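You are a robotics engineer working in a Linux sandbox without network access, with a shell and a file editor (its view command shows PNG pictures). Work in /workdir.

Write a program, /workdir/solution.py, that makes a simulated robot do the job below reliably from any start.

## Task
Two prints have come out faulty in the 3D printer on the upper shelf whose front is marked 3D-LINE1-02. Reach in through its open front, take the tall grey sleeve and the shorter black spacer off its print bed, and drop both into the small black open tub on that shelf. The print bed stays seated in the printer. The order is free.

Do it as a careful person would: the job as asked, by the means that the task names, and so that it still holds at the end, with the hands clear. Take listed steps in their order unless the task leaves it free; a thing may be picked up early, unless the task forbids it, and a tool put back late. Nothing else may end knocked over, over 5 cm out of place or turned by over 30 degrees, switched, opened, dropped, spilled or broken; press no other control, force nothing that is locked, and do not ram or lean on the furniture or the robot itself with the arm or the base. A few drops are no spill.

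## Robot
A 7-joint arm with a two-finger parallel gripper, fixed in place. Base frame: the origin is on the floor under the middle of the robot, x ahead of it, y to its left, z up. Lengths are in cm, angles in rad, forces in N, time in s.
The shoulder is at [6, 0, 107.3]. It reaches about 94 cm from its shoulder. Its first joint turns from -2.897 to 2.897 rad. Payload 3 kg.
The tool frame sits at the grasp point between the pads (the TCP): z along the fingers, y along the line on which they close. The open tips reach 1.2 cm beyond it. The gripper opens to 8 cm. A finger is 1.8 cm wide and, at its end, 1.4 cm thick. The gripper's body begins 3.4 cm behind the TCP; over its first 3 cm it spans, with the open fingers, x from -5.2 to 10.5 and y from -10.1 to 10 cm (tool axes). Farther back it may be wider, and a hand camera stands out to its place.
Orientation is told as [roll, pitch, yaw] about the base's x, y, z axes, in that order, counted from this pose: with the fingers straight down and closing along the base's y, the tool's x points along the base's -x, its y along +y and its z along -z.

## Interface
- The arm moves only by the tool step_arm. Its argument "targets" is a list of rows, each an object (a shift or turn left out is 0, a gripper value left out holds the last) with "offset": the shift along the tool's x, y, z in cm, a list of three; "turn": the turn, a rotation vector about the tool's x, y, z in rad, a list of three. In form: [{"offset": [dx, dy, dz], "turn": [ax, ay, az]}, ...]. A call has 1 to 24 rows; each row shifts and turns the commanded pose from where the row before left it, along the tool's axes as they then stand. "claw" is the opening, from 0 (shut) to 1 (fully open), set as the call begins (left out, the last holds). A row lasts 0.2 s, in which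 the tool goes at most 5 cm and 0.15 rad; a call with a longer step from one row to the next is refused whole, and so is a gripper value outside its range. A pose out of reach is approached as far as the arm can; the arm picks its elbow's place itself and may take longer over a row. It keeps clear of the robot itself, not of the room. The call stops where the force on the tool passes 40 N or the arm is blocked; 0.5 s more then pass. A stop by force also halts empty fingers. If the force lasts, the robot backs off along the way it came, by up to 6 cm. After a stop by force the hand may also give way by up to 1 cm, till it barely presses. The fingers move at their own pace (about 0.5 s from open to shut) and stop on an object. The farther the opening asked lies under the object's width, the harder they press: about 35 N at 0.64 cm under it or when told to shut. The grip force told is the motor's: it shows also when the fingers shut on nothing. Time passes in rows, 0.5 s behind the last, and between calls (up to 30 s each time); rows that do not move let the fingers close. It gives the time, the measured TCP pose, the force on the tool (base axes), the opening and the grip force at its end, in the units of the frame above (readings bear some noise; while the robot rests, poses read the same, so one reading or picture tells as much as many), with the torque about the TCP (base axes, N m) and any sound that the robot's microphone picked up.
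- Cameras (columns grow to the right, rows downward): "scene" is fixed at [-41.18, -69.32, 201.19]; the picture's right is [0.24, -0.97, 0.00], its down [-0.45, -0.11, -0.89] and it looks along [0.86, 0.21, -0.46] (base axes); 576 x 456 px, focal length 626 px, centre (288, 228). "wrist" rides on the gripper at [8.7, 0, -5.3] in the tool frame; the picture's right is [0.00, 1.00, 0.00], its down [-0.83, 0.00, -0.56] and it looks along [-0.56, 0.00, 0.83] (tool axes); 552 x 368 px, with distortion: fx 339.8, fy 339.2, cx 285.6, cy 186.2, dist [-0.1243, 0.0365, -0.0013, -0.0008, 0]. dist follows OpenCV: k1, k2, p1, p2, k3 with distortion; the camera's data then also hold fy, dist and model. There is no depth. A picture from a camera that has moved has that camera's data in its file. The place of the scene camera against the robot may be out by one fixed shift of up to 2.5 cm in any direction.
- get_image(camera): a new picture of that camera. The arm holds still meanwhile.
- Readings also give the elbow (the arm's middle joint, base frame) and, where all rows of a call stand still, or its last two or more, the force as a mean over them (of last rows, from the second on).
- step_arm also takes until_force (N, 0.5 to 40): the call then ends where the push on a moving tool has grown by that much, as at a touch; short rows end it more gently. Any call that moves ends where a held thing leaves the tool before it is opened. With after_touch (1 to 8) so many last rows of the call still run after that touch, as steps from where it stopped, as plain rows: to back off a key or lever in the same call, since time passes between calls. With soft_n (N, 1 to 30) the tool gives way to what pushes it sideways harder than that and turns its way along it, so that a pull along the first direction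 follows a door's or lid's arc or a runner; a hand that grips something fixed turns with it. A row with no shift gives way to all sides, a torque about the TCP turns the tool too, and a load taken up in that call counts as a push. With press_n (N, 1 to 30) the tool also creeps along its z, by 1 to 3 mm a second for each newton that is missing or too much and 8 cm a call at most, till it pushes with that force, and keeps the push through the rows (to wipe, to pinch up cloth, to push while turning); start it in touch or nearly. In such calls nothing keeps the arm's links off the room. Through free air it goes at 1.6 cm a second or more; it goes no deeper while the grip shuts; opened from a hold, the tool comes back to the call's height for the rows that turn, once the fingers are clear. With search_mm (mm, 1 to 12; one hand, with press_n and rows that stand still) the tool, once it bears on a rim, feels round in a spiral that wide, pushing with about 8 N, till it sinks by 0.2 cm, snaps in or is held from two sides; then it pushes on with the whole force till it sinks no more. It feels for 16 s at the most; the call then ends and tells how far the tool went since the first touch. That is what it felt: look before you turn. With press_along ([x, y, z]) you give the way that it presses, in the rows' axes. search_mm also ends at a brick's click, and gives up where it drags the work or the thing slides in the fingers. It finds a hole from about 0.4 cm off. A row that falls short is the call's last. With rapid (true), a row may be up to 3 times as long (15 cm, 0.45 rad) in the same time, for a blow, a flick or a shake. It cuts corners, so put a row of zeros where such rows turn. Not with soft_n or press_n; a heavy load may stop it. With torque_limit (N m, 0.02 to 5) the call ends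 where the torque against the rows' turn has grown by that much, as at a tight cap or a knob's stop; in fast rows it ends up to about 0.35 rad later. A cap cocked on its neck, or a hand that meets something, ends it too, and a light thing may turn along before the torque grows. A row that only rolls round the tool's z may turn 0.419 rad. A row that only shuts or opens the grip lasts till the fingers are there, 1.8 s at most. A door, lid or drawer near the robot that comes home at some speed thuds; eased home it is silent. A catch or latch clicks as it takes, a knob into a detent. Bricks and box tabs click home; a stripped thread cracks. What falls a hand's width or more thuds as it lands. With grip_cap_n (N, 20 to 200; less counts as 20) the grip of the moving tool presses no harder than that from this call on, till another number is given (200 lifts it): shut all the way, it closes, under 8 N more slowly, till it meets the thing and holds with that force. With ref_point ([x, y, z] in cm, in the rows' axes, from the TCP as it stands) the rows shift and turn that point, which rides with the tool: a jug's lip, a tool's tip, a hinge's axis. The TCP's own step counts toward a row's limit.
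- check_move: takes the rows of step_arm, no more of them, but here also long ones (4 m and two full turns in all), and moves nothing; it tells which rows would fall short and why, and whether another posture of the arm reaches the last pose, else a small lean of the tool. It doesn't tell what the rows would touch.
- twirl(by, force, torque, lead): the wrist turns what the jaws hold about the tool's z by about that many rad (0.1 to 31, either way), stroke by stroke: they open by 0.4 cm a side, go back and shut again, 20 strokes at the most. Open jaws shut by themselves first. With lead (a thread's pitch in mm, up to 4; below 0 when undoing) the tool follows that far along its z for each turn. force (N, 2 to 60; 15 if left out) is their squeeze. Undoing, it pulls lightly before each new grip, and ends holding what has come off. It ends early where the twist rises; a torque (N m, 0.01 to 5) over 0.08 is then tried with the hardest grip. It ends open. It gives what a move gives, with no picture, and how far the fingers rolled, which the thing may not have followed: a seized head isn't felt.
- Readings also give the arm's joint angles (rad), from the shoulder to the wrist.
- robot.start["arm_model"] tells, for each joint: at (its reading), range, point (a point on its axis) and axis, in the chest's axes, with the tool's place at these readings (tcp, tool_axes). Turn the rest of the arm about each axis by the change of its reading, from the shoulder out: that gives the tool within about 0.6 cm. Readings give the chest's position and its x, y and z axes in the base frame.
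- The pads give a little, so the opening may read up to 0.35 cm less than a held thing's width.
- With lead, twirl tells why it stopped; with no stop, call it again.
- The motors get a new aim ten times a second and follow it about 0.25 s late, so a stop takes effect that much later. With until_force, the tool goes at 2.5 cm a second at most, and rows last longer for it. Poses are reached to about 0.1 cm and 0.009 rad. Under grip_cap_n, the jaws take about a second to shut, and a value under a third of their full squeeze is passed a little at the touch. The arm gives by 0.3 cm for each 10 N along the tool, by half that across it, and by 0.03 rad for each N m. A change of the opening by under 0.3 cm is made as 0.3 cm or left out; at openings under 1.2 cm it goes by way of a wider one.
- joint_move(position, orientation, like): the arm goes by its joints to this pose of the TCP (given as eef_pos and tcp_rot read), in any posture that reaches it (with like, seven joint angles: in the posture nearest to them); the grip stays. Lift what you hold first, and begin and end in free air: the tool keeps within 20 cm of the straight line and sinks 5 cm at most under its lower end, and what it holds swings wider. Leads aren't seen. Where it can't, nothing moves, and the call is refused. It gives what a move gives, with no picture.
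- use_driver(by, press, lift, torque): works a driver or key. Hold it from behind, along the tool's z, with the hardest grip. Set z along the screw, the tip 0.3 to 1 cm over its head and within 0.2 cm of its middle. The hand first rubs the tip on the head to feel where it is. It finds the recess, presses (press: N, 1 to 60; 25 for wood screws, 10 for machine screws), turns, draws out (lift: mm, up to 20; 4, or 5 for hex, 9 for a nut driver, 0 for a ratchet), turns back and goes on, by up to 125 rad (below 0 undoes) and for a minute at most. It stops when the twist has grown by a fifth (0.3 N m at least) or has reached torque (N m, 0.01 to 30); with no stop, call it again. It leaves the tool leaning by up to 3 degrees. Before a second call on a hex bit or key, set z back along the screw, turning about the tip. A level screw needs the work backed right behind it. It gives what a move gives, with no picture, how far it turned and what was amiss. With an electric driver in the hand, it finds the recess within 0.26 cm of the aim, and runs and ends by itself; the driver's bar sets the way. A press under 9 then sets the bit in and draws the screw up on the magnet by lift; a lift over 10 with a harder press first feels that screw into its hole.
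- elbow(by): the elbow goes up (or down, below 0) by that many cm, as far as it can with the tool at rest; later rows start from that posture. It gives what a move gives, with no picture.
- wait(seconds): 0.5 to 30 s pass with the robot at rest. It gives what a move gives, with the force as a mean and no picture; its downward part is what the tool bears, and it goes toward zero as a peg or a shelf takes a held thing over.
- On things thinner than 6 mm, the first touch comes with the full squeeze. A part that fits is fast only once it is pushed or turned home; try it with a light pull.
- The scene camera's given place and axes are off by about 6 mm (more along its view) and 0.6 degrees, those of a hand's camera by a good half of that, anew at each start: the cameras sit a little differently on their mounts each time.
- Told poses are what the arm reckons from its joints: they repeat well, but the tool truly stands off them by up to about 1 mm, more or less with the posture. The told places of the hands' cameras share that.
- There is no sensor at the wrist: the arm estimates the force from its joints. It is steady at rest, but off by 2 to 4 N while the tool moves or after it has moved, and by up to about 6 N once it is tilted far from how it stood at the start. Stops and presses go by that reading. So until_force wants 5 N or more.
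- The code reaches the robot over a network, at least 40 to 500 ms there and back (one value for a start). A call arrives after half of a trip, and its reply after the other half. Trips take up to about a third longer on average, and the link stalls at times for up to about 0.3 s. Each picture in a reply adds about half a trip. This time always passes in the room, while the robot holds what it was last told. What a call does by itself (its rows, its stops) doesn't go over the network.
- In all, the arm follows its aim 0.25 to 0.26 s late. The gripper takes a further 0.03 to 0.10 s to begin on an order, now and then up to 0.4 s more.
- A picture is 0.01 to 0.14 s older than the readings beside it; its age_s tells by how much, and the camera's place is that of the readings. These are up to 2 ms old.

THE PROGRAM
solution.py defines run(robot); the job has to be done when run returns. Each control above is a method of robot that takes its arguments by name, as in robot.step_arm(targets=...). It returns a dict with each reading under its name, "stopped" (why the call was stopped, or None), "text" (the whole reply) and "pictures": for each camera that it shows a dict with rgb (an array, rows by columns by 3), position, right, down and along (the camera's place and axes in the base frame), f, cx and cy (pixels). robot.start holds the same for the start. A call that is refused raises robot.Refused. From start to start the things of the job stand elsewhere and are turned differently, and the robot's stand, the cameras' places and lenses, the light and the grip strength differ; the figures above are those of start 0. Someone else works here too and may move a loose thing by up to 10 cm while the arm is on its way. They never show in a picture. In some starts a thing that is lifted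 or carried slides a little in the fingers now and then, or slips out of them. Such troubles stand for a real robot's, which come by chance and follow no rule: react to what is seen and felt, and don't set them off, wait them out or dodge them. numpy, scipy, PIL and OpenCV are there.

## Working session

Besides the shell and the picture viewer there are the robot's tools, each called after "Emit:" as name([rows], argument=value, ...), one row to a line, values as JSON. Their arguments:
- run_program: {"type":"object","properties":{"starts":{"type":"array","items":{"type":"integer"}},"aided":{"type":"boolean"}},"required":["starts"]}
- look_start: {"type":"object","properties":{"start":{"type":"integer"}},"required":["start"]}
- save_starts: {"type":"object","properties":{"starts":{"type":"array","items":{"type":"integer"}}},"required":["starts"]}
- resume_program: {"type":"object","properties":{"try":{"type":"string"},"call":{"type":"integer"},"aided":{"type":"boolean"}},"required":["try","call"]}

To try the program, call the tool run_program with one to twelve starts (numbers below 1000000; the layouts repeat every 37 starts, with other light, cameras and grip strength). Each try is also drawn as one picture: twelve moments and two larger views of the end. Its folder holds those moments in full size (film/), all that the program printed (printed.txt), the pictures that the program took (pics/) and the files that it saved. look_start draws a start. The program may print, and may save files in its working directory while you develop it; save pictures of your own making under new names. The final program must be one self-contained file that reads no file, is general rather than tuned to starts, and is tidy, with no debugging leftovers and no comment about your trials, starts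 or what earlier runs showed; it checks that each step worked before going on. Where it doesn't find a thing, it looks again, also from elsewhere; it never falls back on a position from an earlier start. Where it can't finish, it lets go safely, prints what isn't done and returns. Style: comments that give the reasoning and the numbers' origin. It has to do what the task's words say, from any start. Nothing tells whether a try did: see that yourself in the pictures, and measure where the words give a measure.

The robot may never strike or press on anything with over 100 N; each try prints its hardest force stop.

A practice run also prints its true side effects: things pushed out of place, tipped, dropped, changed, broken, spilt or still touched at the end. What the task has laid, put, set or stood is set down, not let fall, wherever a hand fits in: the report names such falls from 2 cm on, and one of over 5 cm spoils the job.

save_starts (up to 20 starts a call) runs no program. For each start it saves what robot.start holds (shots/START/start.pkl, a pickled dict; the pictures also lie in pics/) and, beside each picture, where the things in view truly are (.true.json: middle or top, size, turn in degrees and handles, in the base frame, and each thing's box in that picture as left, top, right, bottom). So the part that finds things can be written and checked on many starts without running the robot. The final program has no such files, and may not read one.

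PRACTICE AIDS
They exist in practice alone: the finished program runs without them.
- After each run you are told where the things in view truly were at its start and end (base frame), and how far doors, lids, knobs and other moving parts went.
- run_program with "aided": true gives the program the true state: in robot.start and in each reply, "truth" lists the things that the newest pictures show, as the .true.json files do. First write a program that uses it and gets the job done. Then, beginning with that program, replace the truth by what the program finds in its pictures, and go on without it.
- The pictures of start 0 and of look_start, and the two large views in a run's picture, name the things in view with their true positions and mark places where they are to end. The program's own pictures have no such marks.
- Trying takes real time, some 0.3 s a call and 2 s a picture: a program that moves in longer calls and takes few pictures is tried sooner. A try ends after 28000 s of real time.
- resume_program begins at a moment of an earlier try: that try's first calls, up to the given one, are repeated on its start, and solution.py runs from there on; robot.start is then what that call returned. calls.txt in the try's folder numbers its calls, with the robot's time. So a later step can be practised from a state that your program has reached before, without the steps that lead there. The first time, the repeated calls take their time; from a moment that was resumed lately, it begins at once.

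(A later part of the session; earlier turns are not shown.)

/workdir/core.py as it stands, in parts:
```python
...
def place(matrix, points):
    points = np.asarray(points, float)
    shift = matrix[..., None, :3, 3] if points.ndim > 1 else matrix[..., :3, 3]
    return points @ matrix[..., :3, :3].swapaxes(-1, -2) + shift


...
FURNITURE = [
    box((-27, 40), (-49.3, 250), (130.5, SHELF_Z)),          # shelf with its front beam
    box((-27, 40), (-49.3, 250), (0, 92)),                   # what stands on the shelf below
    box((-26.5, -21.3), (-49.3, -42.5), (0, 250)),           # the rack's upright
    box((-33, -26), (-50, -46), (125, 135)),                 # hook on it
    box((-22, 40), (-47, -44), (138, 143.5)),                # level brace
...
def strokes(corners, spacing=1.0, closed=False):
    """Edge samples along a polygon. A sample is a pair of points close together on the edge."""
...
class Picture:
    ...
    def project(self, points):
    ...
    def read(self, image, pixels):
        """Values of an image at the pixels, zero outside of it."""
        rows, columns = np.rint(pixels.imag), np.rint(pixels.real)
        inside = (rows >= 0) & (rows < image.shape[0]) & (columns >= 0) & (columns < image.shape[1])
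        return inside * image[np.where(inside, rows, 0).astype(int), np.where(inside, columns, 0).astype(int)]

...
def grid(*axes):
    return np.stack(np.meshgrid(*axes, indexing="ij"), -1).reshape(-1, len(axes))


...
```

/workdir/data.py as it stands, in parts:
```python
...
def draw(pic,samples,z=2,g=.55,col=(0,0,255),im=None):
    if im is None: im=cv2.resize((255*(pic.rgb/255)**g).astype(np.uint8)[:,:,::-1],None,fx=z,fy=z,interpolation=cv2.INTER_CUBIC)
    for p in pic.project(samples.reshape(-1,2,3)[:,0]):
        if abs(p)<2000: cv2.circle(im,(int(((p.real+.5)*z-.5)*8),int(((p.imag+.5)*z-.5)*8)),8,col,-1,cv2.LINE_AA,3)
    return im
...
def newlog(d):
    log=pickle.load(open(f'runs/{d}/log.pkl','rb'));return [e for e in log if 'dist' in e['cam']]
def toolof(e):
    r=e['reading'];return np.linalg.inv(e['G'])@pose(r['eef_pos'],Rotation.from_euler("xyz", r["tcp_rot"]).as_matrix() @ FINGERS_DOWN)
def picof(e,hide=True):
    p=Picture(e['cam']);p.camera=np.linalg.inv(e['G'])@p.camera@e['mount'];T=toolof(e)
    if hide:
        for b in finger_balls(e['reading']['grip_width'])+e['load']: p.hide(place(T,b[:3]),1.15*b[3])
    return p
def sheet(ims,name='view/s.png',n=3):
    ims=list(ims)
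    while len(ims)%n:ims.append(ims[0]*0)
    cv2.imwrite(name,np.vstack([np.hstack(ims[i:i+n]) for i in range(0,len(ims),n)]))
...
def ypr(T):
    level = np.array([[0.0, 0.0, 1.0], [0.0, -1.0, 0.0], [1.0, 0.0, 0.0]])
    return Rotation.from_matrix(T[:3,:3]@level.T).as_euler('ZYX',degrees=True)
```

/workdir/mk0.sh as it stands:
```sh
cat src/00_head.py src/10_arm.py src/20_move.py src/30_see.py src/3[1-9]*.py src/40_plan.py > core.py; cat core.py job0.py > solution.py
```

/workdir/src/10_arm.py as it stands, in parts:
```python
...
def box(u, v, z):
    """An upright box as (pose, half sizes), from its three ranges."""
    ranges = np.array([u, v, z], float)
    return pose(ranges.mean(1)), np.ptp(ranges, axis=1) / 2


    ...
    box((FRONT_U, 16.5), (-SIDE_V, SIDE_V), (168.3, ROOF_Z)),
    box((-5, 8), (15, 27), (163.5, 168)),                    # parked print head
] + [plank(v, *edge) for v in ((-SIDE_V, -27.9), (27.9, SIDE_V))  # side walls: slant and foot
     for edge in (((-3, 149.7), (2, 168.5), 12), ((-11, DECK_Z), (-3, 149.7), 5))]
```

Emit:
run_program(starts=[37,38,39,40,41,42,43,44,45,46,47,48], aided=true)

```text
start 37: the program ran to its end; ended at 100 s after 36 calls; force stops 0; side effects: none; picture: runs/017_start37/film.png
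truly, at the start (base frame, cm): printed sleeve middle [47.4, -54.4, 151.7], turned -135.0 degrees; purge tub middle [18.2, -79.1, 142.8], turned 44.0 degrees; printed spacer middle [53.4, -47.7, 150.5], turned -135.0 degrees
truly, at the end (base frame, cm): printed sleeve middle [47.4, -54.4, 151.7], turned -135.0 degrees; purge tub middle [18.2, -79.1, 142.8], turned 44.0 degrees; printed spacer middle [53.4, -47.7, 150.5], turned -135.0 degrees; print bed middle [51.5, -56.6, 148.1], turned -135.0 degrees; upper right printer bed lift middle [54.1, -59.2, 146.6], slid to -0.0 (shut -0.2, open 16.9); upper right printer middle [51.5, -56.6, 157.2], turned -135.0 degrees; upper right printer top lid middle [50.7, -55.8, 175.2], turned to -0.0 degrees (shut 0.0, open 100.0)
truly, parts that move: upper right printer top lid turns from 0 (shut) to 100 (open) degrees: -0 at the start, -0 to -0 on the way, -0 at the end; upper right printer bed lift slides from -2 (shut) to 169 (open) mm: -0 at the start, -0 to -0 on the way, -0 at the end; upper right printer start key slides from 0 (shut) to 2 (open) mm: -0 at the start, -0 to -0 on the way, -0 at the end; upper right printer power switch turns from -11 (shut) to 11 (open) degrees: 11 at the start, 11 to 11 on the way, 11 at the end; upper right printer bed-down key slides from 0 (shut) to 2 (open) mm: -0 at the start, -0 to -0 on the way, -0 at the end; upper right printer print head slides from -211 (shut) to 211 (open) mm: -205 at the start, -205 to -205 on the way, -205 at the end
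grey sleeve <run_path>.Job.pick() argument after * must be an iterable, not NoneType
black spacer <run_path>.Job.pick() argument after * must be an iterable, not NoneType

start 38: the program ran to its end; ended at 141 s after 59 calls; force stops 0; side effects: none; picture: runs/017_start38/film.png
truly, at the start (base frame, cm): printed sleeve middle [47.4, -40.3, 151.7], turned -135.0 degrees; purge tub middle [19.7, -63.3, 142.8], turned -72.0 degrees; printed spacer middle [53.4, -33.6, 150.5], turned -135.0 degrees
truly, at the end (base frame, cm): purge tub middle [19.7, -63.3, 142.8], turned -72.0 degrees; printed spacer middle [34.0, -55.1, 145.8], turned 84.0 degrees; print bed middle [51.5, -42.5, 148.1], turned -135.0 degrees; upper right printer middle [51.5, -42.5, 157.2], turned -135.0 degrees; upper right printer bed lift middle [54.1, -45.1, 146.6], slid to -0.0 (shut -0.2, open 16.9); upper right printer top lid middle [50.7, -41.6, 175.2], turned to -0.0 degrees (shut 0.0, open 100.0)
truly, parts that move: upper right printer start key slides from 0 (shut) to 2 (open) mm: -0 at the start, -0 to -0 on the way, -0 at the end; upper right printer bed lift slides from -2 (shut) to 169 (open) mm: -0 at the start, -0 to -0 on the way, -0 at the end; upper right printer top lid turns from 0 (shut) to 100 (open) degrees: -0 at the start, -0 to -0 on the way, -0 at the end; upper right printer bed-down key slides from 0 (shut) to 2 (open) mm: -0 at the start, -0 to -0 on the way, -0 at the end; upper right printer power switch turns from -11 (shut) to 11 (open) degrees: 11 at the start, 11 to 11 on the way, 11 at the end; upper right printer print head slides from -211 (shut) to 211 (open) mm: -205 at the start, -205 to -205 on the way, -205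 at the end

start 39: the program ran to its end; ended at 132 s after 59 calls; force stops 0; side effects: none; picture: runs/017_start39/film.png
truly, at the start (base frame, cm): printed sleeve middle [54.4, -40.3, 151.7], turned -135.0 degrees; purge tub middle [25.2, -63.8, 142.8], turned -40.0 degrees; printed spacer middle [60.5, -33.6, 150.5], turned -135.0 degrees
truly, at the end (base frame, cm): purge tub middle [25.2, -63.8, 142.8], turned -40.0 degrees; printed spacer middle [39.9, -55.2, 145.8], turned 135.0 degrees; print bed middle [58.6, -42.5, 148.1], turned -135.0 degrees; upper right printer middle [58.6, -42.5, 157.2], turned -135.0 degrees; upper right printer bed lift middle [61.2, -45.1, 146.6], slid to -0.0 (shut -0.2, open 16.9); upper right printer top lid middle [57.8, -41.6, 175.2], turned to -0.0 degrees (shut 0.0, open 100.0)
truly, parts that move: upper right printer top lid turns from 0 (shut) to 100 (open) degrees: -0 at the start, -0 to -0 on the way, -0 at the end; upper right printer bed lift slides from -2 (shut) to 169 (open) mm: -0 at the start, -0 to -0 on the way, -0 at the end; upper right printer start key slides from 0 (shut) to 2 (open) mm: -0 at the start, -0 to -0 on the way, -0 at the end; upper right printer power switch turns from -11 (shut) to 11 (open) degrees: 11 at the start, 11 to 11 on the way, 11 at the end; upper right printer bed-down key slides from 0 (shut) to 2 (open) mm: -0 at the start, -0 to -0 on the way, -0 at the end; upper right printer print head slides from -211 (shut) to 211 (open) mm: -205 at the start, -205 to -205 on the way, -205 at the end

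start 40: the program ran to its end; ended at 152 s after 60 calls; force stops 0; side effects: print on the floor; print was dropped, not set down; picture: runs/017_start40/film.png
truly, at the start (base frame, cm): printed sleeve middle [58.0, 50.9, 151.7], turned -45.0 degrees; purge tub middle [73.9, 18.2, 142.8], turned -81.0 degrees; printed spacer middle [51.3, 56.9, 150.5], turned -45.0 degrees; upper right printer bed-down key middle [65.9, 26.0, 141.7], slid to -0.0 (shut 0.0, open 0.2); upper right printer start key middle [62.5, 29.4, 141.7], slid to -0.0 (shut 0.0, open 0.2)
truly, at the end (base frame, cm): printed sleeve middle [66.1, 20.8, 140.3], turned 65.0 degrees; purge tub middle [73.9, 18.2, 142.8], turned -81.0 degrees; print bed middle [60.2, 55.1, 148.1], turned -45.0 degrees; upper right printer middle [60.2, 55.1, 157.2], turned -45.0 degrees; upper right printer start key middle [62.5, 29.4, 141.7], slid to -0.0 (shut 0.0, open 0.2); upper right printer bed lift middle [62.7, 57.7, 146.6], slid to 0.0 (shut -0.2, open 16.9); upper right printer bed-down key middle [65.9, 26.0, 141.7], slid to -0.0 (shut 0.0, open 0.2); upper right printer top lid middle [59.3, 54.2, 175.2], turned to -0.0 degrees (shut 0.0, open 100.0); upper right printer power switch middle [31.4, 60.0, 142.0], turned to 11.0 degrees (shut -11.0, open 11.0)
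truly, parts that move: upper right printer bed-down key slides from 0 (shut) to 2 (open) mm: -0 at the start, -0 to -0 on the way, -0 at the end; upper right printer start key slides from 0 (shut) to 2 (open) mm: -0 at the start, -0 to -0 on the way, -0 at the end; upper right printer power switch turns from -11 (shut) to 11 (open) degrees: 11 at the start, 11 to 11 on the way, 11 at the end; upper right printer top lid turns from 0 (shut) to 100 (open) degrees: -0 at the start, -0 to -0 on the way, -0 at the end; upper right printer bed lift slides from -2 (shut) to 169 (open) mm: -0 at the start, -0 to -0 on the way, 0 at the end; upper right printer print head slides from -211 (shut) to 211 (open) mm: -205 at the start, -205 to -205 on the way, -205 at the end

start 41: the program ran to its end; ended at 147 s after 59 calls; force stops 0; side effects: part on the floor; picture: runs/017_start41/film.png
truly, at the start (base frame, cm): printed sleeve middle [47.0, -20.0, 151.7], turned -90.0 degrees; purge tub middle [35.5, -57.5, 142.8], turned -30.0 degrees; printed spacer middle [46.5, -11.0, 150.5], turned -90.0 degrees; upper right printer start key middle [35.0, -38.4, 141.7], slid to -0.0 (shut 0.0, open 0.2); upper right printer bed-down key middle [35.0, -43.2, 141.7], slid to -0.0 (shut 0.0, open 0.2); upper right printer power switch middle [34.7, 5.2, 142.0], turned to 11.0 degrees (shut -11.0, open 11.0); print bed middle [51.5, -18.6, 148.1], turned -90.0 degrees; upper right printer bed lift middle [55.1, -18.6, 146.6], slid to -0.0 (shut -0.2, open 16.9); upper right printer middle [51.5, -18.6, 157.2], turned -90.0 degrees
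truly, at the end (base frame, cm): purge tub middle [35.5, -57.5, 142.8], turned -30.0 degrees; printed spacer middle [38.3, -37.8, 145.8], turned 9.0 degrees; print bed middle [51.5, -18.6, 148.1], turned -90.0 degrees; upper right printer start key middle [35.0, -38.4, 141.7], slid to -0.0 (shut 0.0, open 0.2); upper right printer middle [51.5, -18.6, 157.2], turned -90.0 degrees; upper right printer bed lift middle [55.1, -18.6, 146.6], slid to -0.0 (shut -0.2, open 16.9); upper right printer bed-down key middle [35.0, -43.2, 141.7], slid to -0.0 (shut 0.0, open 0.2); upper right printer top lid middle [50.3, -18.6, 175.2], turned to -0.0 degrees (shut 0.0, open 100.0); upper right printer power switch middle [34.7, 5.2, 142.0], turned to 11.0 degrees (shut -11.0, open 11.0)
truly, parts that move: upper right printer start key slides from 0 (shut) to 2 (open) mm: -0 at the start, -0 to -0 on the way, -0 at the end; upper right printer bed-down key slides from 0 (shut) to 2 (open) mm: -0 at the start, -0 to -0 on the way, -0 at the end; upper right printer power switch turns from -11 (shut) to 11 (open) degrees: 11 at the start, 11 to 11 on the way, 11 at the end; upper right printer bed lift slides from -2 (shut) to 169 (open) mm: -0 at the start, -0 to -0 on the way, -0 at the end; upper right printer top lid turns from 0 (shut) to 100 (open) degrees: -0 at the start, -0 to -0 on the way, -0 at the end; upper right printer print head slides from -211 (shut) to 211 (open) mm: -205 at the start, -205 to -205 on the way, -205 at the end; upper right dry box latch turns from 0 (shut) to 80 (open) degrees: 0 at the start, 0 to 0 on the way, 0 at the end

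start 42: the program ran to its end; ended at 142 s after 60 calls; force stops 0; side effects: none; picture: runs/017_start42/film.png
truly, at the start (base frame, cm): printed sleeve middle [57.0, 10.0, 151.7], turned -90.0 degrees; purge tub middle [54.0, -27.5, 142.8], turned -112.0 degrees; printed spacer middle [56.5, 19.0, 150.5], turned -90.0 degrees; upper right printer power switch middle [44.7, 35.2, 142.0], turned to 11.0 degrees (shut -11.0, open 11.0); printed spacer middle [42.0, 48.0, 140.9], turned -90.0 degrees; print bed middle [61.5, 11.4, 148.1], turned -90.0 degrees
truly, at the end (base frame, cm): printed spacer middle [43.2, -1.5, 140.0], turned 174.0 degrees; print bed middle [61.5, 11.4, 148.1], turned -90.0 degrees; upper right printer middle [61.5, 11.4, 157.2], turned -90.0 degrees; upper right printer bed lift middle [65.1, 11.4, 146.6], slid to -0.0 (shut -0.2, open 16.9); upper right printer top lid middle [60.3, 11.4, 175.2], turned to -0.0 degrees (shut 0.0, open 100.0); upper right printer power switch middle [44.7, 35.2, 142.0], turned to 11.0 degrees (shut -11.0, open 11.0)
truly, parts that move: upper right printer power switch turns from -11 (shut) to 11 (open) degrees: 11 at the start, 11 to 11 on the way, 11 at the end; upper right printer top lid turns from 0 (shut) to 100 (open) degrees: -0 at the start, -0 to -0 on the way, -0 at the end; upper right printer bed lift slides from -2 (shut) to 169 (open) mm: -0 at the start, -0 to -0 on the way, -0 at the end; upper right printer start key slides from 0 (shut) to 2 (open) mm: -0 at the start, -0 to -0 on the way, -0 at the end; upper right printer bed-down key slides from 0 (shut) to 2 (open) mm: -0 at the start, -0 to -0 on the way, -0 at the end; upper right printer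 print head slides from -211 (shut) to 211 (open) mm: -205 at the start, -205 to -205 on the way, -205 at the end

start 43: the program ran to its end; ended at 153 s after 60 calls; force stops 0; side effects: print on the floor; print was dropped, not set down; picture: runs/017_start43/film.png
truly, at the start (base frame, cm): printed sleeve middle [62.0, -5.0, 151.7], turned -90.0 degrees; purge tub middle [57.0, -40.1, 142.8], turned 72.0 degrees; printed spacer middle [61.5, 4.0, 150.5], turned -90.0 degrees; upper right printer start key middle [50.0, -23.4, 141.7], slid to -0.0 (shut 0.0, open 0.2); upper right printer bed-down key middle [50.0, -28.2, 141.7], slid to -0.0 (shut 0.0, open 0.2); upper right printer power switch middle [49.7, 20.2, 142.0], turned to 11.0 degrees (shut -11.0, open 11.0); print bed middle [66.5, -3.6, 148.1], turned -90.0 degrees; upper right printer bed lift middle [70.1, -3.6, 146.6], slid to -0.0 (shut -0.2, open 16.9); upper right printer middle [66.5, -3.6, 157.2], turned -90.0 degrees; printed spacer middle [47.0, 33.0, 140.9], turned -90.0 degrees
truly, at the end (base frame, cm): printed sleeve middle [50.5, -23.2, 147.9], turned -119.0 degrees; purge tub middle [57.0, -40.1, 142.8], turned 72.0 degrees; upper right printer start key middle [50.0, -23.4, 141.7], slid to -0.0 (shut 0.0, open 0.2); print bed middle [66.5, -3.6, 148.1], turned -90.0 degrees; upper right printer bed-down key middle [50.0, -28.2, 141.7], slid to -0.0 (shut 0.0, open 0.2); upper right printer middle [66.5, -3.6, 157.2], turned -90.0 degrees; upper right printer bed lift middle [70.1, -3.6, 146.6], slid to -0.0 (shut -0.2, open 16.9); upper right printer top lid middle [65.3, -3.6, 175.2], turned to -0.0 degrees (shut 0.0, open 100.0); upper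 right printer power switch middle [49.7, 20.2, 142.0], turned to 11.0 degrees (shut -11.0, open 11.0)
truly, parts that move: upper right printer start key slides from 0 (shut) to 2 (open) mm: -0 at the start, -0 to -0 on the way, -0 at the end; upper right printer bed-down key slides from 0 (shut) to 2 (open) mm: -0 at the start, -0 to -0 on the way, -0 at the end; upper right printer power switch turns from -11 (shut) to 11 (open) degrees: 11 at the start, 11 to 11 on the way, 11 at the end; upper right printer bed lift slides from -2 (shut) to 169 (open) mm: -0 at the start, -0 to -0 on the way, -0 at the end; upper right printer top lid turns from 0 (shut) to 100 (open) degrees: -0 at the start, -0 to -0 on the way, -0 at the end; upper right printer print head slides from -211 (shut) to 211 (open) mm: -205 at the start, -205 to -205 on the way, -205 at the end

start 44: the program ran to its end; ended at 134 s after 60 calls; force stops 0; side effects: none; picture: runs/017_start44/film.png
truly, at the start (base frame, cm): printed sleeve middle [33.2, -54.4, 151.7], turned -135.0 degrees; purge tub middle [0.1, -73.6, 142.8], turned 24.0 degrees; printed spacer middle [39.2, -47.7, 150.5], turned -135.0 degrees; printed spacer middle [49.5, -17.0, 140.9], turned -135.0 degrees; upper right printer power switch middle [42.3, -27.9, 142.0], turned to 11.0 degrees (shut -11.0, open 11.0)
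truly, at the end (base frame, cm): printed sleeve middle [6.9, -53.3, 140.2], turned -133.0 degrees; purge tub middle [0.1, -73.6, 142.8], turned 24.0 degrees; printed spacer middle [20.7, -55.2, 146.7], turned -132.0 degrees; print bed middle [37.4, -56.6, 148.1], turned -135.0 degrees; upper right printer start key middle [11.7, -59.0, 141.7], slid to -0.0 (shut 0.0, open 0.2); upper right printer middle [37.4, -56.6, 157.2], turned -135.0 degrees; upper right printer bed lift middle [40.0, -59.2, 146.6], slid to -0.0 (shut -0.2, open 16.9); upper right printer bed-down key middle [8.3, -62.4, 141.7], slid to -0.0 (shut 0.0, open 0.2); upper right printer top lid middle [36.6, -55.8, 175.2], turned to -0.0 degrees (shut 0.0, open 100.0); upper right printer power switch middle [42.3, -27.9, 142.0], turned to 11.0 degrees (shut -11.0, open 11.0)
truly, parts that move: upper right printer power switch turns from -11 (shut) to 11 (open) degrees: 11 at the start, 11 to 11 on the way, 11 at the end; upper right dry box latch turns from 0 (shut) to 80 (open) degrees: 0 at the start, 0 to 0 on the way, 0 at the end; upper right printer top lid turns from 0 (shut) to 100 (open) degrees: -0 at the start, -0 to -0 on the way, -0 at the end; upper right printer start key slides from 0 (shut) to 2 (open) mm: -0 at the start, -0 to -0 on the way, -0 at the end; upper right printer bed-down key slides from 0 (shut) to 2 (open) mm: -0 at the start, -0 to -0 on the way, -0 at the end; upper right printer bed lift slides from -2 (shut) to 169 (open) mm: -0 at the start, -0 to -0 on the way, -0 at the end; upper right printer print head slides from -211 (shut) to 211 (open) mm: -205 at the start, -205 to -205 on the way, -205 at the end

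start 45: the program crashed; ended at 0 s after 0 calls; force stops 0; side effects: none; picture: runs/017_start45/film.png
truly, at the start (base frame, cm): printed sleeve middle [47.0, -10.0, 151.7], turned -90.0 degrees; purge tub middle [38.8, -47.1, 142.8], turned -46.0 degrees; printed spacer middle [46.5, -1.0, 150.5], turned -90.0 degrees; lower right printer top lid middle [53.0, 2.1, 91.0], turned to -0.0 degrees (shut 0.0, open 100.0); lower right printer middle [54.2, 2.1, 73.0], turned -90.0 degrees; upper right printer power switch middle [34.7, 15.2, 142.0], turned to 11.0 degrees (shut -11.0, open 11.0)
truly, at the end (base frame, cm): printed sleeve middle [47.0, -10.0, 151.7], turned -90.0 degrees; purge tub middle [38.8, -47.1, 142.8], turned -46.0 degrees; printed spacer middle [46.5, -1.0, 150.5], turned -90.0 degrees; lower right printer top lid middle [53.0, 2.1, 91.0], turned to -0.0 degrees (shut 0.0, open 100.0); lower right printer middle [54.2, 2.1, 73.0], turned -90.0 degrees; upper right printer power switch middle [34.7, 15.2, 142.0], turned to 11.0 degrees (shut -11.0, open 11.0)
truly, parts that move: lower right printer top lid turns from 0 (shut) to 100 (open) degrees: -0 at the start, -0 to -0 on the way, -0 at the end; upper right printer power switch turns from -11 (shut) to 11 (open) degrees: 11 at the start, 11 to 11 on the way, 11 at the end
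Traceback (most recent call last):
  File "solution.py", line 1302, in run
    try: _run(spy)
         ~~~~^^^^^
  File "solution.py", line 1308, in _run
    job.survey()
    ~~~~~~~~~~^^
  File "solution.py", line 1091, in survey
    self.arm.unfold()
    ~~~~~~~~~~~~~~~^^
  File "solution.py", line 435, in unfold
    raise Trouble("there is no clear way to the printer's front")
<run_path>.Trouble: there is no clear way to the printer's front

start 46: the program ran to its end; ended at 119 s after 50 calls; force stops 0; side effects: none; picture: runs/017_start46/film.png
truly, at the start (base frame, cm): printed sleeve middle [47.4, -54.4, 151.7], turned -135.0 degrees; purge tub middle [16.7, -73.5, 142.8], turned -138.0 degrees; printed spacer middle [53.4, -47.7, 150.5], turned -135.0 degrees; printed spacer middle [63.6, -17.0, 140.9], turned -135.0 degrees; upper right printer power switch middle [56.5, -27.9, 142.0], turned to 11.0 degrees (shut -11.0, open 11.0); upper right dry box latch middle [80.2, -6.5, 165.0], turned to 0.0 degrees (shut 0.0, open 80.0)
truly, at the end (base frame, cm): printed sleeve middle [27.5, -54.7, 140.3], turned -39.0 degrees; purge tub middle [16.7, -73.5, 142.8], turned -138.0 degrees; printed spacer middle [58.0, -53.5, 150.5], turned -133.0 degrees; upper right printer start key middle [25.9, -59.0, 141.7], slid to -0.0 (shut 0.0, open 0.2); print bed middle [51.5, -56.6, 148.1], turned -135.0 degrees; upper right printer bed-down key middle [22.5, -62.4, 141.7], slid to -0.0 (shut 0.0, open 0.2); upper right printer middle [51.5, -56.6, 157.2], turned -135.0 degrees; upper right printer bed lift middle [54.1, -59.2, 146.6], slid to -0.0 (shut -0.2, open 16.9); upper right printer top lid middle [50.7, -55.8, 175.2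], turned to -0.0 degrees (shut 0.0, open 100.0); upper right printer power switch middle [56.5, -27.9, 142.0], turned to 11.0 degrees (shut -11.0, open 11.0)
truly, parts that move: upper right printer power switch turns from -11 (shut) to 11 (open) degrees: 11 at the start, 11 to 11 on the way, 11 at the end; upper right dry box latch turns from 0 (shut) to 80 (open) degrees: 0 at the start, 0 to 0 on the way, 0 at the end; upper right printer top lid turns from 0 (shut) to 100 (open) degrees: -0 at the start, -0 to -0 on the way, -0 at the end; upper right printer start key slides from 0 (shut) to 2 (open) mm: -0 at the start, -0 to -0 on the way, -0 at the end; upper right printer bed lift slides from -2 (shut) to 169 (open) mm: -0 at the start, -0 to -0 on the way, -0 at the end; upper right printer bed-down key slides from 0 (shut) to 2 (open) mm: -0 at the start, -0 to -0 on the way, -0 at the end; upper right printer print head slides from -211 (shut) to 211 (open) mm: -205 at the start, -205 to -205 on the way, -205 at the end
black spacer the black spacer is no longer where it was

start 47: the program ran to its end; ended at 151 s after 59 calls; force stops 0; side effects: none; picture: runs/017_start47/film.png
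truly, at the start (base frame, cm): printed sleeve middle [40.3, 40.3, 151.7], turned -45.0 degrees; purge tub middle [60.4, 8.6, 142.8], turned 39.0 degrees; printed spacer middle [33.6, 46.3, 150.5], turned -45.0 degrees; upper right printer bed-down key middle [48.2, 15.4, 141.7], slid to -0.0 (shut 0.0, open 0.2); upper right printer start key middle [44.8, 18.8, 141.7], slid to -0.0 (shut 0.0, open 0.2)
truly, at the end (base frame, cm): printed sleeve middle [45.1, 31.3, 151.7], turned -64.0 degrees; purge tub middle [60.4, 8.6, 142.8], turned 39.0 degrees; upper right printer start key middle [44.8, 18.8, 141.7], slid to -0.0 (shut 0.0, open 0.2); print bed middle [42.5, 44.5, 148.1], turned -45.0 degrees; upper right printer bed-down key middle [48.2, 15.4, 141.7], slid to -0.0 (shut 0.0, open 0.2); upper right printer middle [42.5, 44.5, 157.2], turned -45.0 degrees; upper right printer bed lift middle [45.1, 47.0, 146.6], slid to -0.0 (shut -0.2, open 16.9); upper right printer top lid middle [41.6, 43.6, 175.2], turned to -0.0 degrees (shut 0.0, open 100.0); upper right printer power switch middle [13.8, 49.4, 142.0], turned to 11.0 degrees (shut -11.0, open 11.0)
truly, parts that move: upper right printer bed-down key slides from 0 (shut) to 2 (open) mm: -0 at the start, -0 to -0 on the way, -0 at the end; upper right printer start key slides from 0 (shut) to 2 (open) mm: -0 at the start, -0 to -0 on the way, -0 at the end; upper right printer power switch turns from -11 (shut) to 11 (open) degrees: 11 at the start, 11 to 11 on the way, 11 at the end; upper right printer bed lift slides from -2 (shut) to 169 (open) mm: -0 at the start, -0 to -0 on the way, -0 at the end; upper right printer top lid turns from 0 (shut) to 100 (open) degrees: -0 at the start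, -0 to -0 on the way, -0 at the end; upper right printer print head slides from -211 (shut) to 211 (open) mm: -205 at the start, -205 to -205 on the way, -205 at the end

start 48: the program ran to its end; ended at 146 s after 59 calls; force stops 0; side effects: none; picture: runs/017_start48/film.png
truly, at the start (base frame, cm): printed sleeve middle [54.4, 33.2, 151.7], turned -45.0 degrees; purge tub middle [74.8, -0.1, 142.8], turned -27.0 degrees; printed spacer middle [47.7, 39.2, 150.5], turned -45.0 degrees; upper right printer start key middle [59.0, 11.7, 141.7], slid to -0.0 (shut 0.0, open 0.2); upper right printer bed-down key middle [62.4, 8.3, 141.7], slid to -0.0 (shut 0.0, open 0.2); snap hook middle [71.1, -16.5, 130.9], turned -45.0 degrees
truly, at the end (base frame, cm): printed sleeve middle [51.1, 8.1, 140.2], turned 78.0 degrees; purge tub middle [74.8, -0.1, 142.8], turned -27.0 degrees; printed spacer middle [65.1, 9.7, 145.8], turned 94.0 degrees; print bed middle [56.6, 37.4, 148.1], turned -45.0 degrees; upper right printer start key middle [59.0, 11.7, 141.7], slid to -0.0 (shut 0.0, open 0.2); upper right printer middle [56.6, 37.4, 157.2], turned -45.0 degrees; upper right printer bed lift middle [59.2, 40.0, 146.6], slid to -0.0 (shut -0.2, open 16.9); upper right printer bed-down key middle [62.4, 8.3, 141.7], slid to -0.0 (shut 0.0, open 0.2); upper right printer top lid middle [55.8, 36.6, 175.2], turned to -0.0 degrees (shut 0.0, open 100.0); upper right printer power switch middle [27.9, 42.3, 142.0], turned to 11.0 degrees (shut -11.0, open 11.0)
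truly, parts that move: upper right printer start key slides from 0 (shut) to 2 (open) mm: -0 at the start, -0 to -0 on the way, -0 at the end; upper right printer bed-down key slides from 0 (shut) to 2 (open) mm: -0 at the start, -0 to -0 on the way, -0 at the end; upper right printer bed lift slides from -2 (shut) to 169 (open) mm: -0 at the start, -0 to -0 on the way, -0 at the end; upper right printer power switch turns from -11 (shut) to 11 (open) degrees: 11 at the start, 11 to 11 on the way, 11 at the end; upper right printer top lid turns from 0 (shut) to 100 (open) degrees: -0 at the start, -0 to -0 on the way, -0 at the end; upper right printer print head slides from -211 (shut) to 211 (open) mm: -205 at the start, -205 to -205 on the way, -205 at the end
```

```bash
cd /workdir && cat > t25.py <<'EOF'
from data import *
np.set_printoptions(suppress=True,precision=2,linewidth=200)
ims=[]
def wire(bx):
    fr,h=bx;c=grid([-1,1],[-1,1],[-1,1])*h;out=[]
    for i in range(8):
        for j in range(i):
            if (c[i]!=c[j]).sum()==1: out.append(strokes([place(fr,c[i]),place(fr,c[j])],.5))
    return np.concatenate(out)
if __name__=='__main__':
  for d in('017_start41','017_start47'):
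    log=newlog(d)
    for e in log[4:6]:
        p=picof(e);print(toolof(e)[:3,3],ypr(toolof(e)));ims.append(draw(p,wire(FURNITURE[17]),z=1.5))
  sheet(ims,n=2)
EOF
OMP_NUM_THREADS=1 python t25.py
```

```text
[-22.03   9.91 158.09] [ -0.09 -14.08   0.11]
[-21.94   4.12 157.89] [ 30.08 -13.8   -0.12]
[-21.99   9.9  158.01] [ -0.11 -14.2    0.26]
[-21.96   4.16 158.01] [ 30.4  -13.45  -0.41]
```

View /workdir/view/s.png

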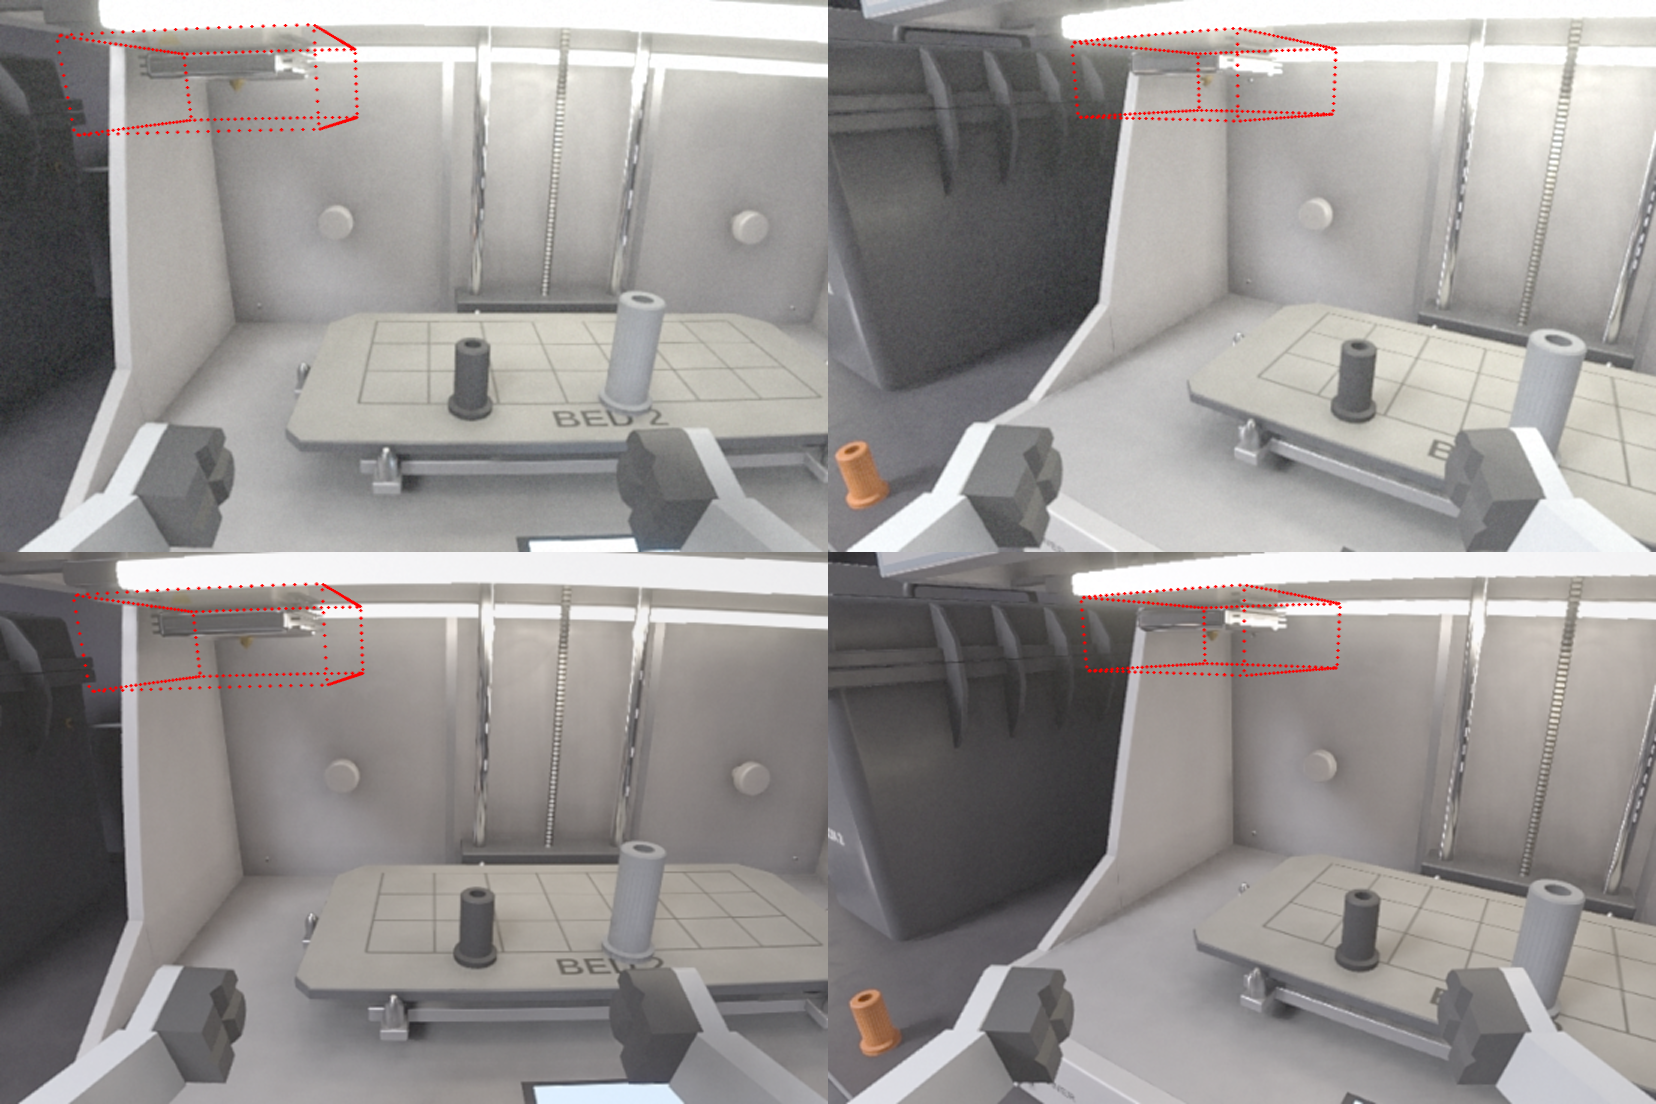

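```bash
cd /workdir && cat > t26.py <<'EOF'
from data import *
np.set_printoptions(suppress=True,precision=2,linewidth=200)
log=newlog('017_start47');P=[picof(e) for e in log[4:6]]
ims=[cv2.resize(p.rgb[0:90,x:x+180].astype(np.uint8)[:,:,::-1],None,fx=6,fy=6,interpolation=cv2.INTER_CUBIC) for p,x in zip(P,(70,160))]
sheet(ims,n=1)
def tri(a,b):
    r=least_squares(lambda X:np.concatenate([[(p.project(X)-q).real,(p.project(X)-q).imag] for p,q in zip(P,(a,b))]),[0,20,166]);return r.x,r.fun
f=lambda x,y,o:((x-o+.5)/1.5-.5)+1j*((y-552+.5)/1.5-.5)
for a,b in (((246,648),(1212,641)),((161,636),(1139,630)),((285,635),(1225,629)),((319,635),(1285,629)),((285,613),(1225,609))): print(tri(f(*a,0),f(*b,828)))
EOF
OMP_NUM_THREADS=1 python t26.py
```

```text
(array([ -0.08,  20.48, 165.28]), array([ 0.01,  0.17, -0.  , -0.19]))
(array([ -3.46,  23.65, 165.98]), array([ 0.01,  0.28, -0.01, -0.34]))
(array([ -3.3 ,  17.3 , 165.87]), array([-0.01, -0.35,  0.01,  0.4 ]))
(array([  3.52,  17.04, 166.04]), array([-0.01, -0.41,  0.  ,  0.44]))
(array([ -3.46,  17.18, 166.91]), array([-0.01, -0.58,  0.02,  0.66]))
```

View /workdir/view/s.png

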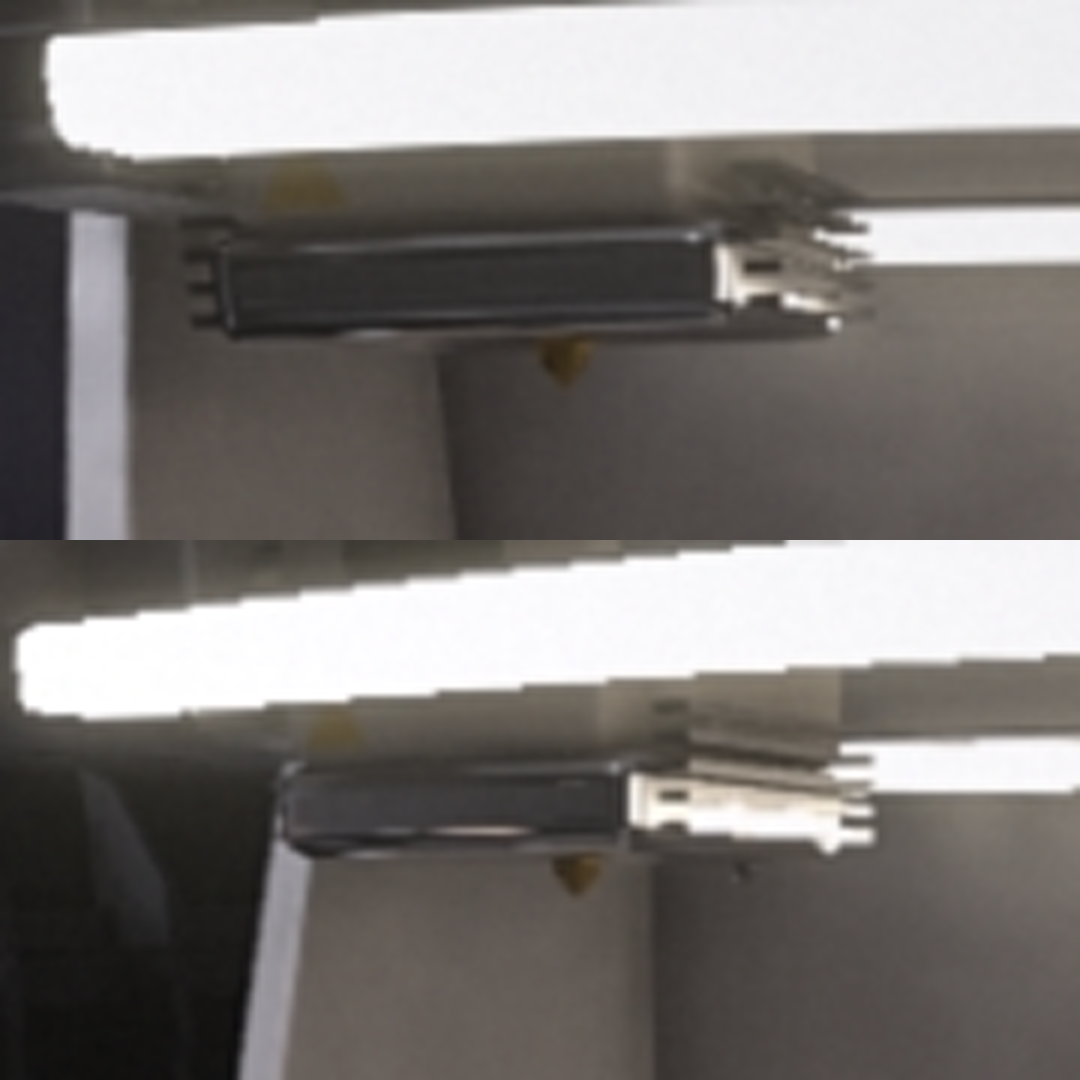

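```bash
cd /workdir && cat >> t26.py <<'EOF'
g=lambda x,y,o,k:(o+(x+.5)/6-.5)+1j*((y-540*k+.5)/6-.5)
print('bar')
for a,b in (((52,38),(22,627)),((58,132),(20,700)),((130,158),(85,718)),((70,212),(283,770))): print(tri(g(*a,70,0),g(*b,160,1)))
EOF
OMP_NUM_THREADS=1 python t26.py | tail -5
```

```text
bar
(array([-10.37,  21.34, 168.42]), array([-0.02, -0.35,  0.05,  0.48]))
(array([-10.49,  21.34, 167.59]), array([-0.01, -0.12,  0.02,  0.17]))
(array([ -9.64,  21.16, 167.44]), array([ 0.,  0., -0., -0.]))
(array([  2.17,  28.82, 167.95]), array([ 0.1 ,  2.13, -0.16, -2.66]))
```

```bash
cd /workdir && python - <<'EOF'
p='src/10_arm.py';s=open(p).read()
s=s.replace("""    box((-5, 8), (15, 27), (163.5, 168)),                    # parked print head
""","""    box((-10.7, -8.8), (-21.5, 21.5), (167.4, 169)),         # light bar under the roof
    box((-3.7, 3.7), (16.4, 24.6), (165.3, 169)),            # parked print head
""")
open(p,'w').write(s)
EOF
cat dry.py; cat dev.py; grep -l joint_move *.py runs/*/calls.txt
```

```text
import sys,time,dev,os,importlib,copy
import solution as S
from solution import *
class R:
    class Refused(Exception):pass
    def __init__(s,k,shift=None):
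        d,t=dev.load(k);d['truth']=t;s.start=d;s.q=np.array(d['joint angles']);s.w=8;s.t=0;s.T=link_frames(s.q)[TOOL]
        o,a=dev.frame_from_truth(t);s.a=Arm(s);s.a.printer=pose(o,dev.rz(a));s.worst=[];s.truth=copy.deepcopy(t)
        if shift:
            for x in s.truth:
                if x['name']==shift[0] and x['centre'][2]>148:x['centre']=list(x['centre']+dev.rz(a)@[shift[1],shift[2],0])
    def reply(s):
        T=link_frames(s.q)[TOOL]
        return {'clock':s.t,'stopped':None,'eef_pos':T[:3,3],'tcp_rot':Rotation.from_matrix(T[:3,:3]@FINGERS_DOWN).as_euler('xyz'),'joint angles':s.q,'force':0,'text':'elbow','grip_width':s.w,'finger_force':0}
    def step_arm(s,targets,claw=None,**k):
        P=[]
        for r in targets:
            assert np.linalg.norm(r.get('offset',0))<=5 and np.linalg.norm(r.get('turn',0))<=0.15
            s.T=s.T@pose(r.get('offset',[0,0,0]),Rotation.from_rotvec(r.get('turn',[0,0,0])).as_matrix());P.append(s.T)
        if claw is not None:s.w=max(8*claw,2.2)
        s.a.opening=s.w
        sl,q=s.a.foresee((np.linalg.inv(s.a.printer)@np.array(P))[None],s.q);s.q=q[0,-1];s.worst.append(sl.min());s.t+=0.2*len(P)+.7
        return s.reply()
    def elbow(s,by):
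        print('ELBOW',by);s.q=swing_elbow(s.q,by)[-1];return s.reply()
    def get_image(s,camera):return {'pictures':{camera:0},'truth':s.truth}
    def wait(s,**k):pass
if __name__=='__main__':
  for k in sys.argv[1:]:
    k=k.split(':');sh=('printed '+k[1],float(k[2]),float(k[3])) if len(k)>1 else None
    t0=time.time();r=R(int(k[0]),sh);print('=====',k);S.run(r);print('worst',np.round(min(r.worst),1),r.q,'%.0fs'%(time.time()-t0),round(r.t),flush=True)
import pickle, json, numpy as np, cv2
def rz(a):
    c,s=np.cos(a),np.sin(a); return np.array([[c,-s,0],[s,c,0],[0,0,1.]])
def frame_from_truth(things):
    sl=[x for x in things if x['name']=='printed sleeve'][0]
    a=np.radians(sl['yaw']+90)
    R=rz(a); o=np.array([*sl['centre'][:2],0])-R@np.array([-4.5,-1.4,0])
    return o,a
def load(s):
    d=pickle.load(open(f'shots/{s}/start.pkl','rb'))
    t=json.load(open(f'shots/{s}/pics/000_scene.true.json'))['things']
    return d,t
def project(cam,P):
    P=np.atleast_2d(P)-cam['position'];R=np.array([cam['right'],cam['down'],cam['along']]);c=P@R.T
    x,y=c[:,0]/c[:,2],c[:,1]/c[:,2]
    if 'dist' in cam:
        k1,k2,p1,p2,k3=cam['dist'];r=x*x+y*y;g=1+k1*r+k2*r*r+k3*r**3
        x,y=x*g+2*p1*x*y+p2*(r+2*x*x),y*g+p1*(r+2*y*y)+2*p2*x*y
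    return np.c_[cam['f']*x+cam['cx'],cam.get('fy',cam['f'])*y+cam['cy']],c[:,2]
def ray(cam,uv):
    K=np.array([[cam['f'],0,cam['cx']],[0,cam.get('fy',cam['f']),cam['cy']],[0,0,1]])
    n=cv2.undistortPointsIter(np.array(uv,float).reshape(-1,1,2),K,np.array(cam.get('dist',np.zeros(5)),float),None,None,(3,30,1e-8)).reshape(-1,2)
    d=np.c_[n,np.ones(len(n))]@np.array([cam['right'],cam['down'],cam['along']]);return d/np.linalg.norm(d,axis=1)[:,None]
def show(cam,g=0.6,z=1):
    im=(255*(cam['rgb']/255.)**g).astype(np.uint8)[:,:,::-1].copy()
    return cv2.resize(im,None,fx=z,fy=z,interpolation=cv2.INTER_CUBIC)
def local(cam,o,a):
    R=rz(a);c=dict(cam);c['position']=R.T@(np.array(cam['position'])-o)
    for k in('right','down','along'):c[k]=R.T@np.array(cam[k])
    return c
def rectify(cam,org,ex,ey,w,h,ppc,g=0.6):
    xs,ys=np.meshgrid(np.arange(int(w*ppc))/ppc,np.arange(int(h*ppc))/ppc)
    P=np.array(org)+xs.reshape(-1,1)*np.array(ex)+ys.reshape(-1,1)*np.array(ey)
    uv,z=project(cam,P);
    c=(P-cam['position'])@np.array([cam['right'],cam['down'],cam['along']]).T
    uv[(z<=0)|(np.hypot(c[:,0],c[:,1])>1.4*z)]=-10
    m=uv.reshape(*xs.shape,2).astype(np.float32)
    return cv2.remap(show(cam,g),m[...,0],m[...,1],cv2.INTER_CUBIC)
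def ticks(im,x0,sx,y0,sy,ppc,step=5):
    h,w=im.shape[:2]
    for k in range(-300,300):
        x=(k-x0)*sx*ppc;y=(k-y0)*sy*ppc
        if 0<=x<w:
            cv2.line(im,(int(round(x)),0),(int(round(x)),12 if k%step==0 else 5),(0,255,255),1)
            if k%step==0:cv2.putText(im,str(k),(int(x)-10,26),0,0.4,(0,255,255),1)
        if 0<=y<h:
            cv2.line(im,(0,int(round(y))),(12 if k%step==0 else 5,int(round(y))),(0,255,255),1)
            if k%step==0:cv2.putText(im,str(k),(14,int(y)+4),0,0.4,(0,255,255),1)
    return im
def tri(obs):
    A=np.zeros((3,3));b=np.zeros(3)
    for c,uv in obs:
        d=ray(c,[uv])[0];M=np.eye(3)-np.outer(d,d);A+=M;b+=M@c['position']
    P=np.linalg.solve(A,b);return P.round(2),[round(float(np.linalg.norm(project(c,P)[0][0]-uv)),1) for c,uv in obs]
plan1.py
runs/004_start23/calls.txt
```

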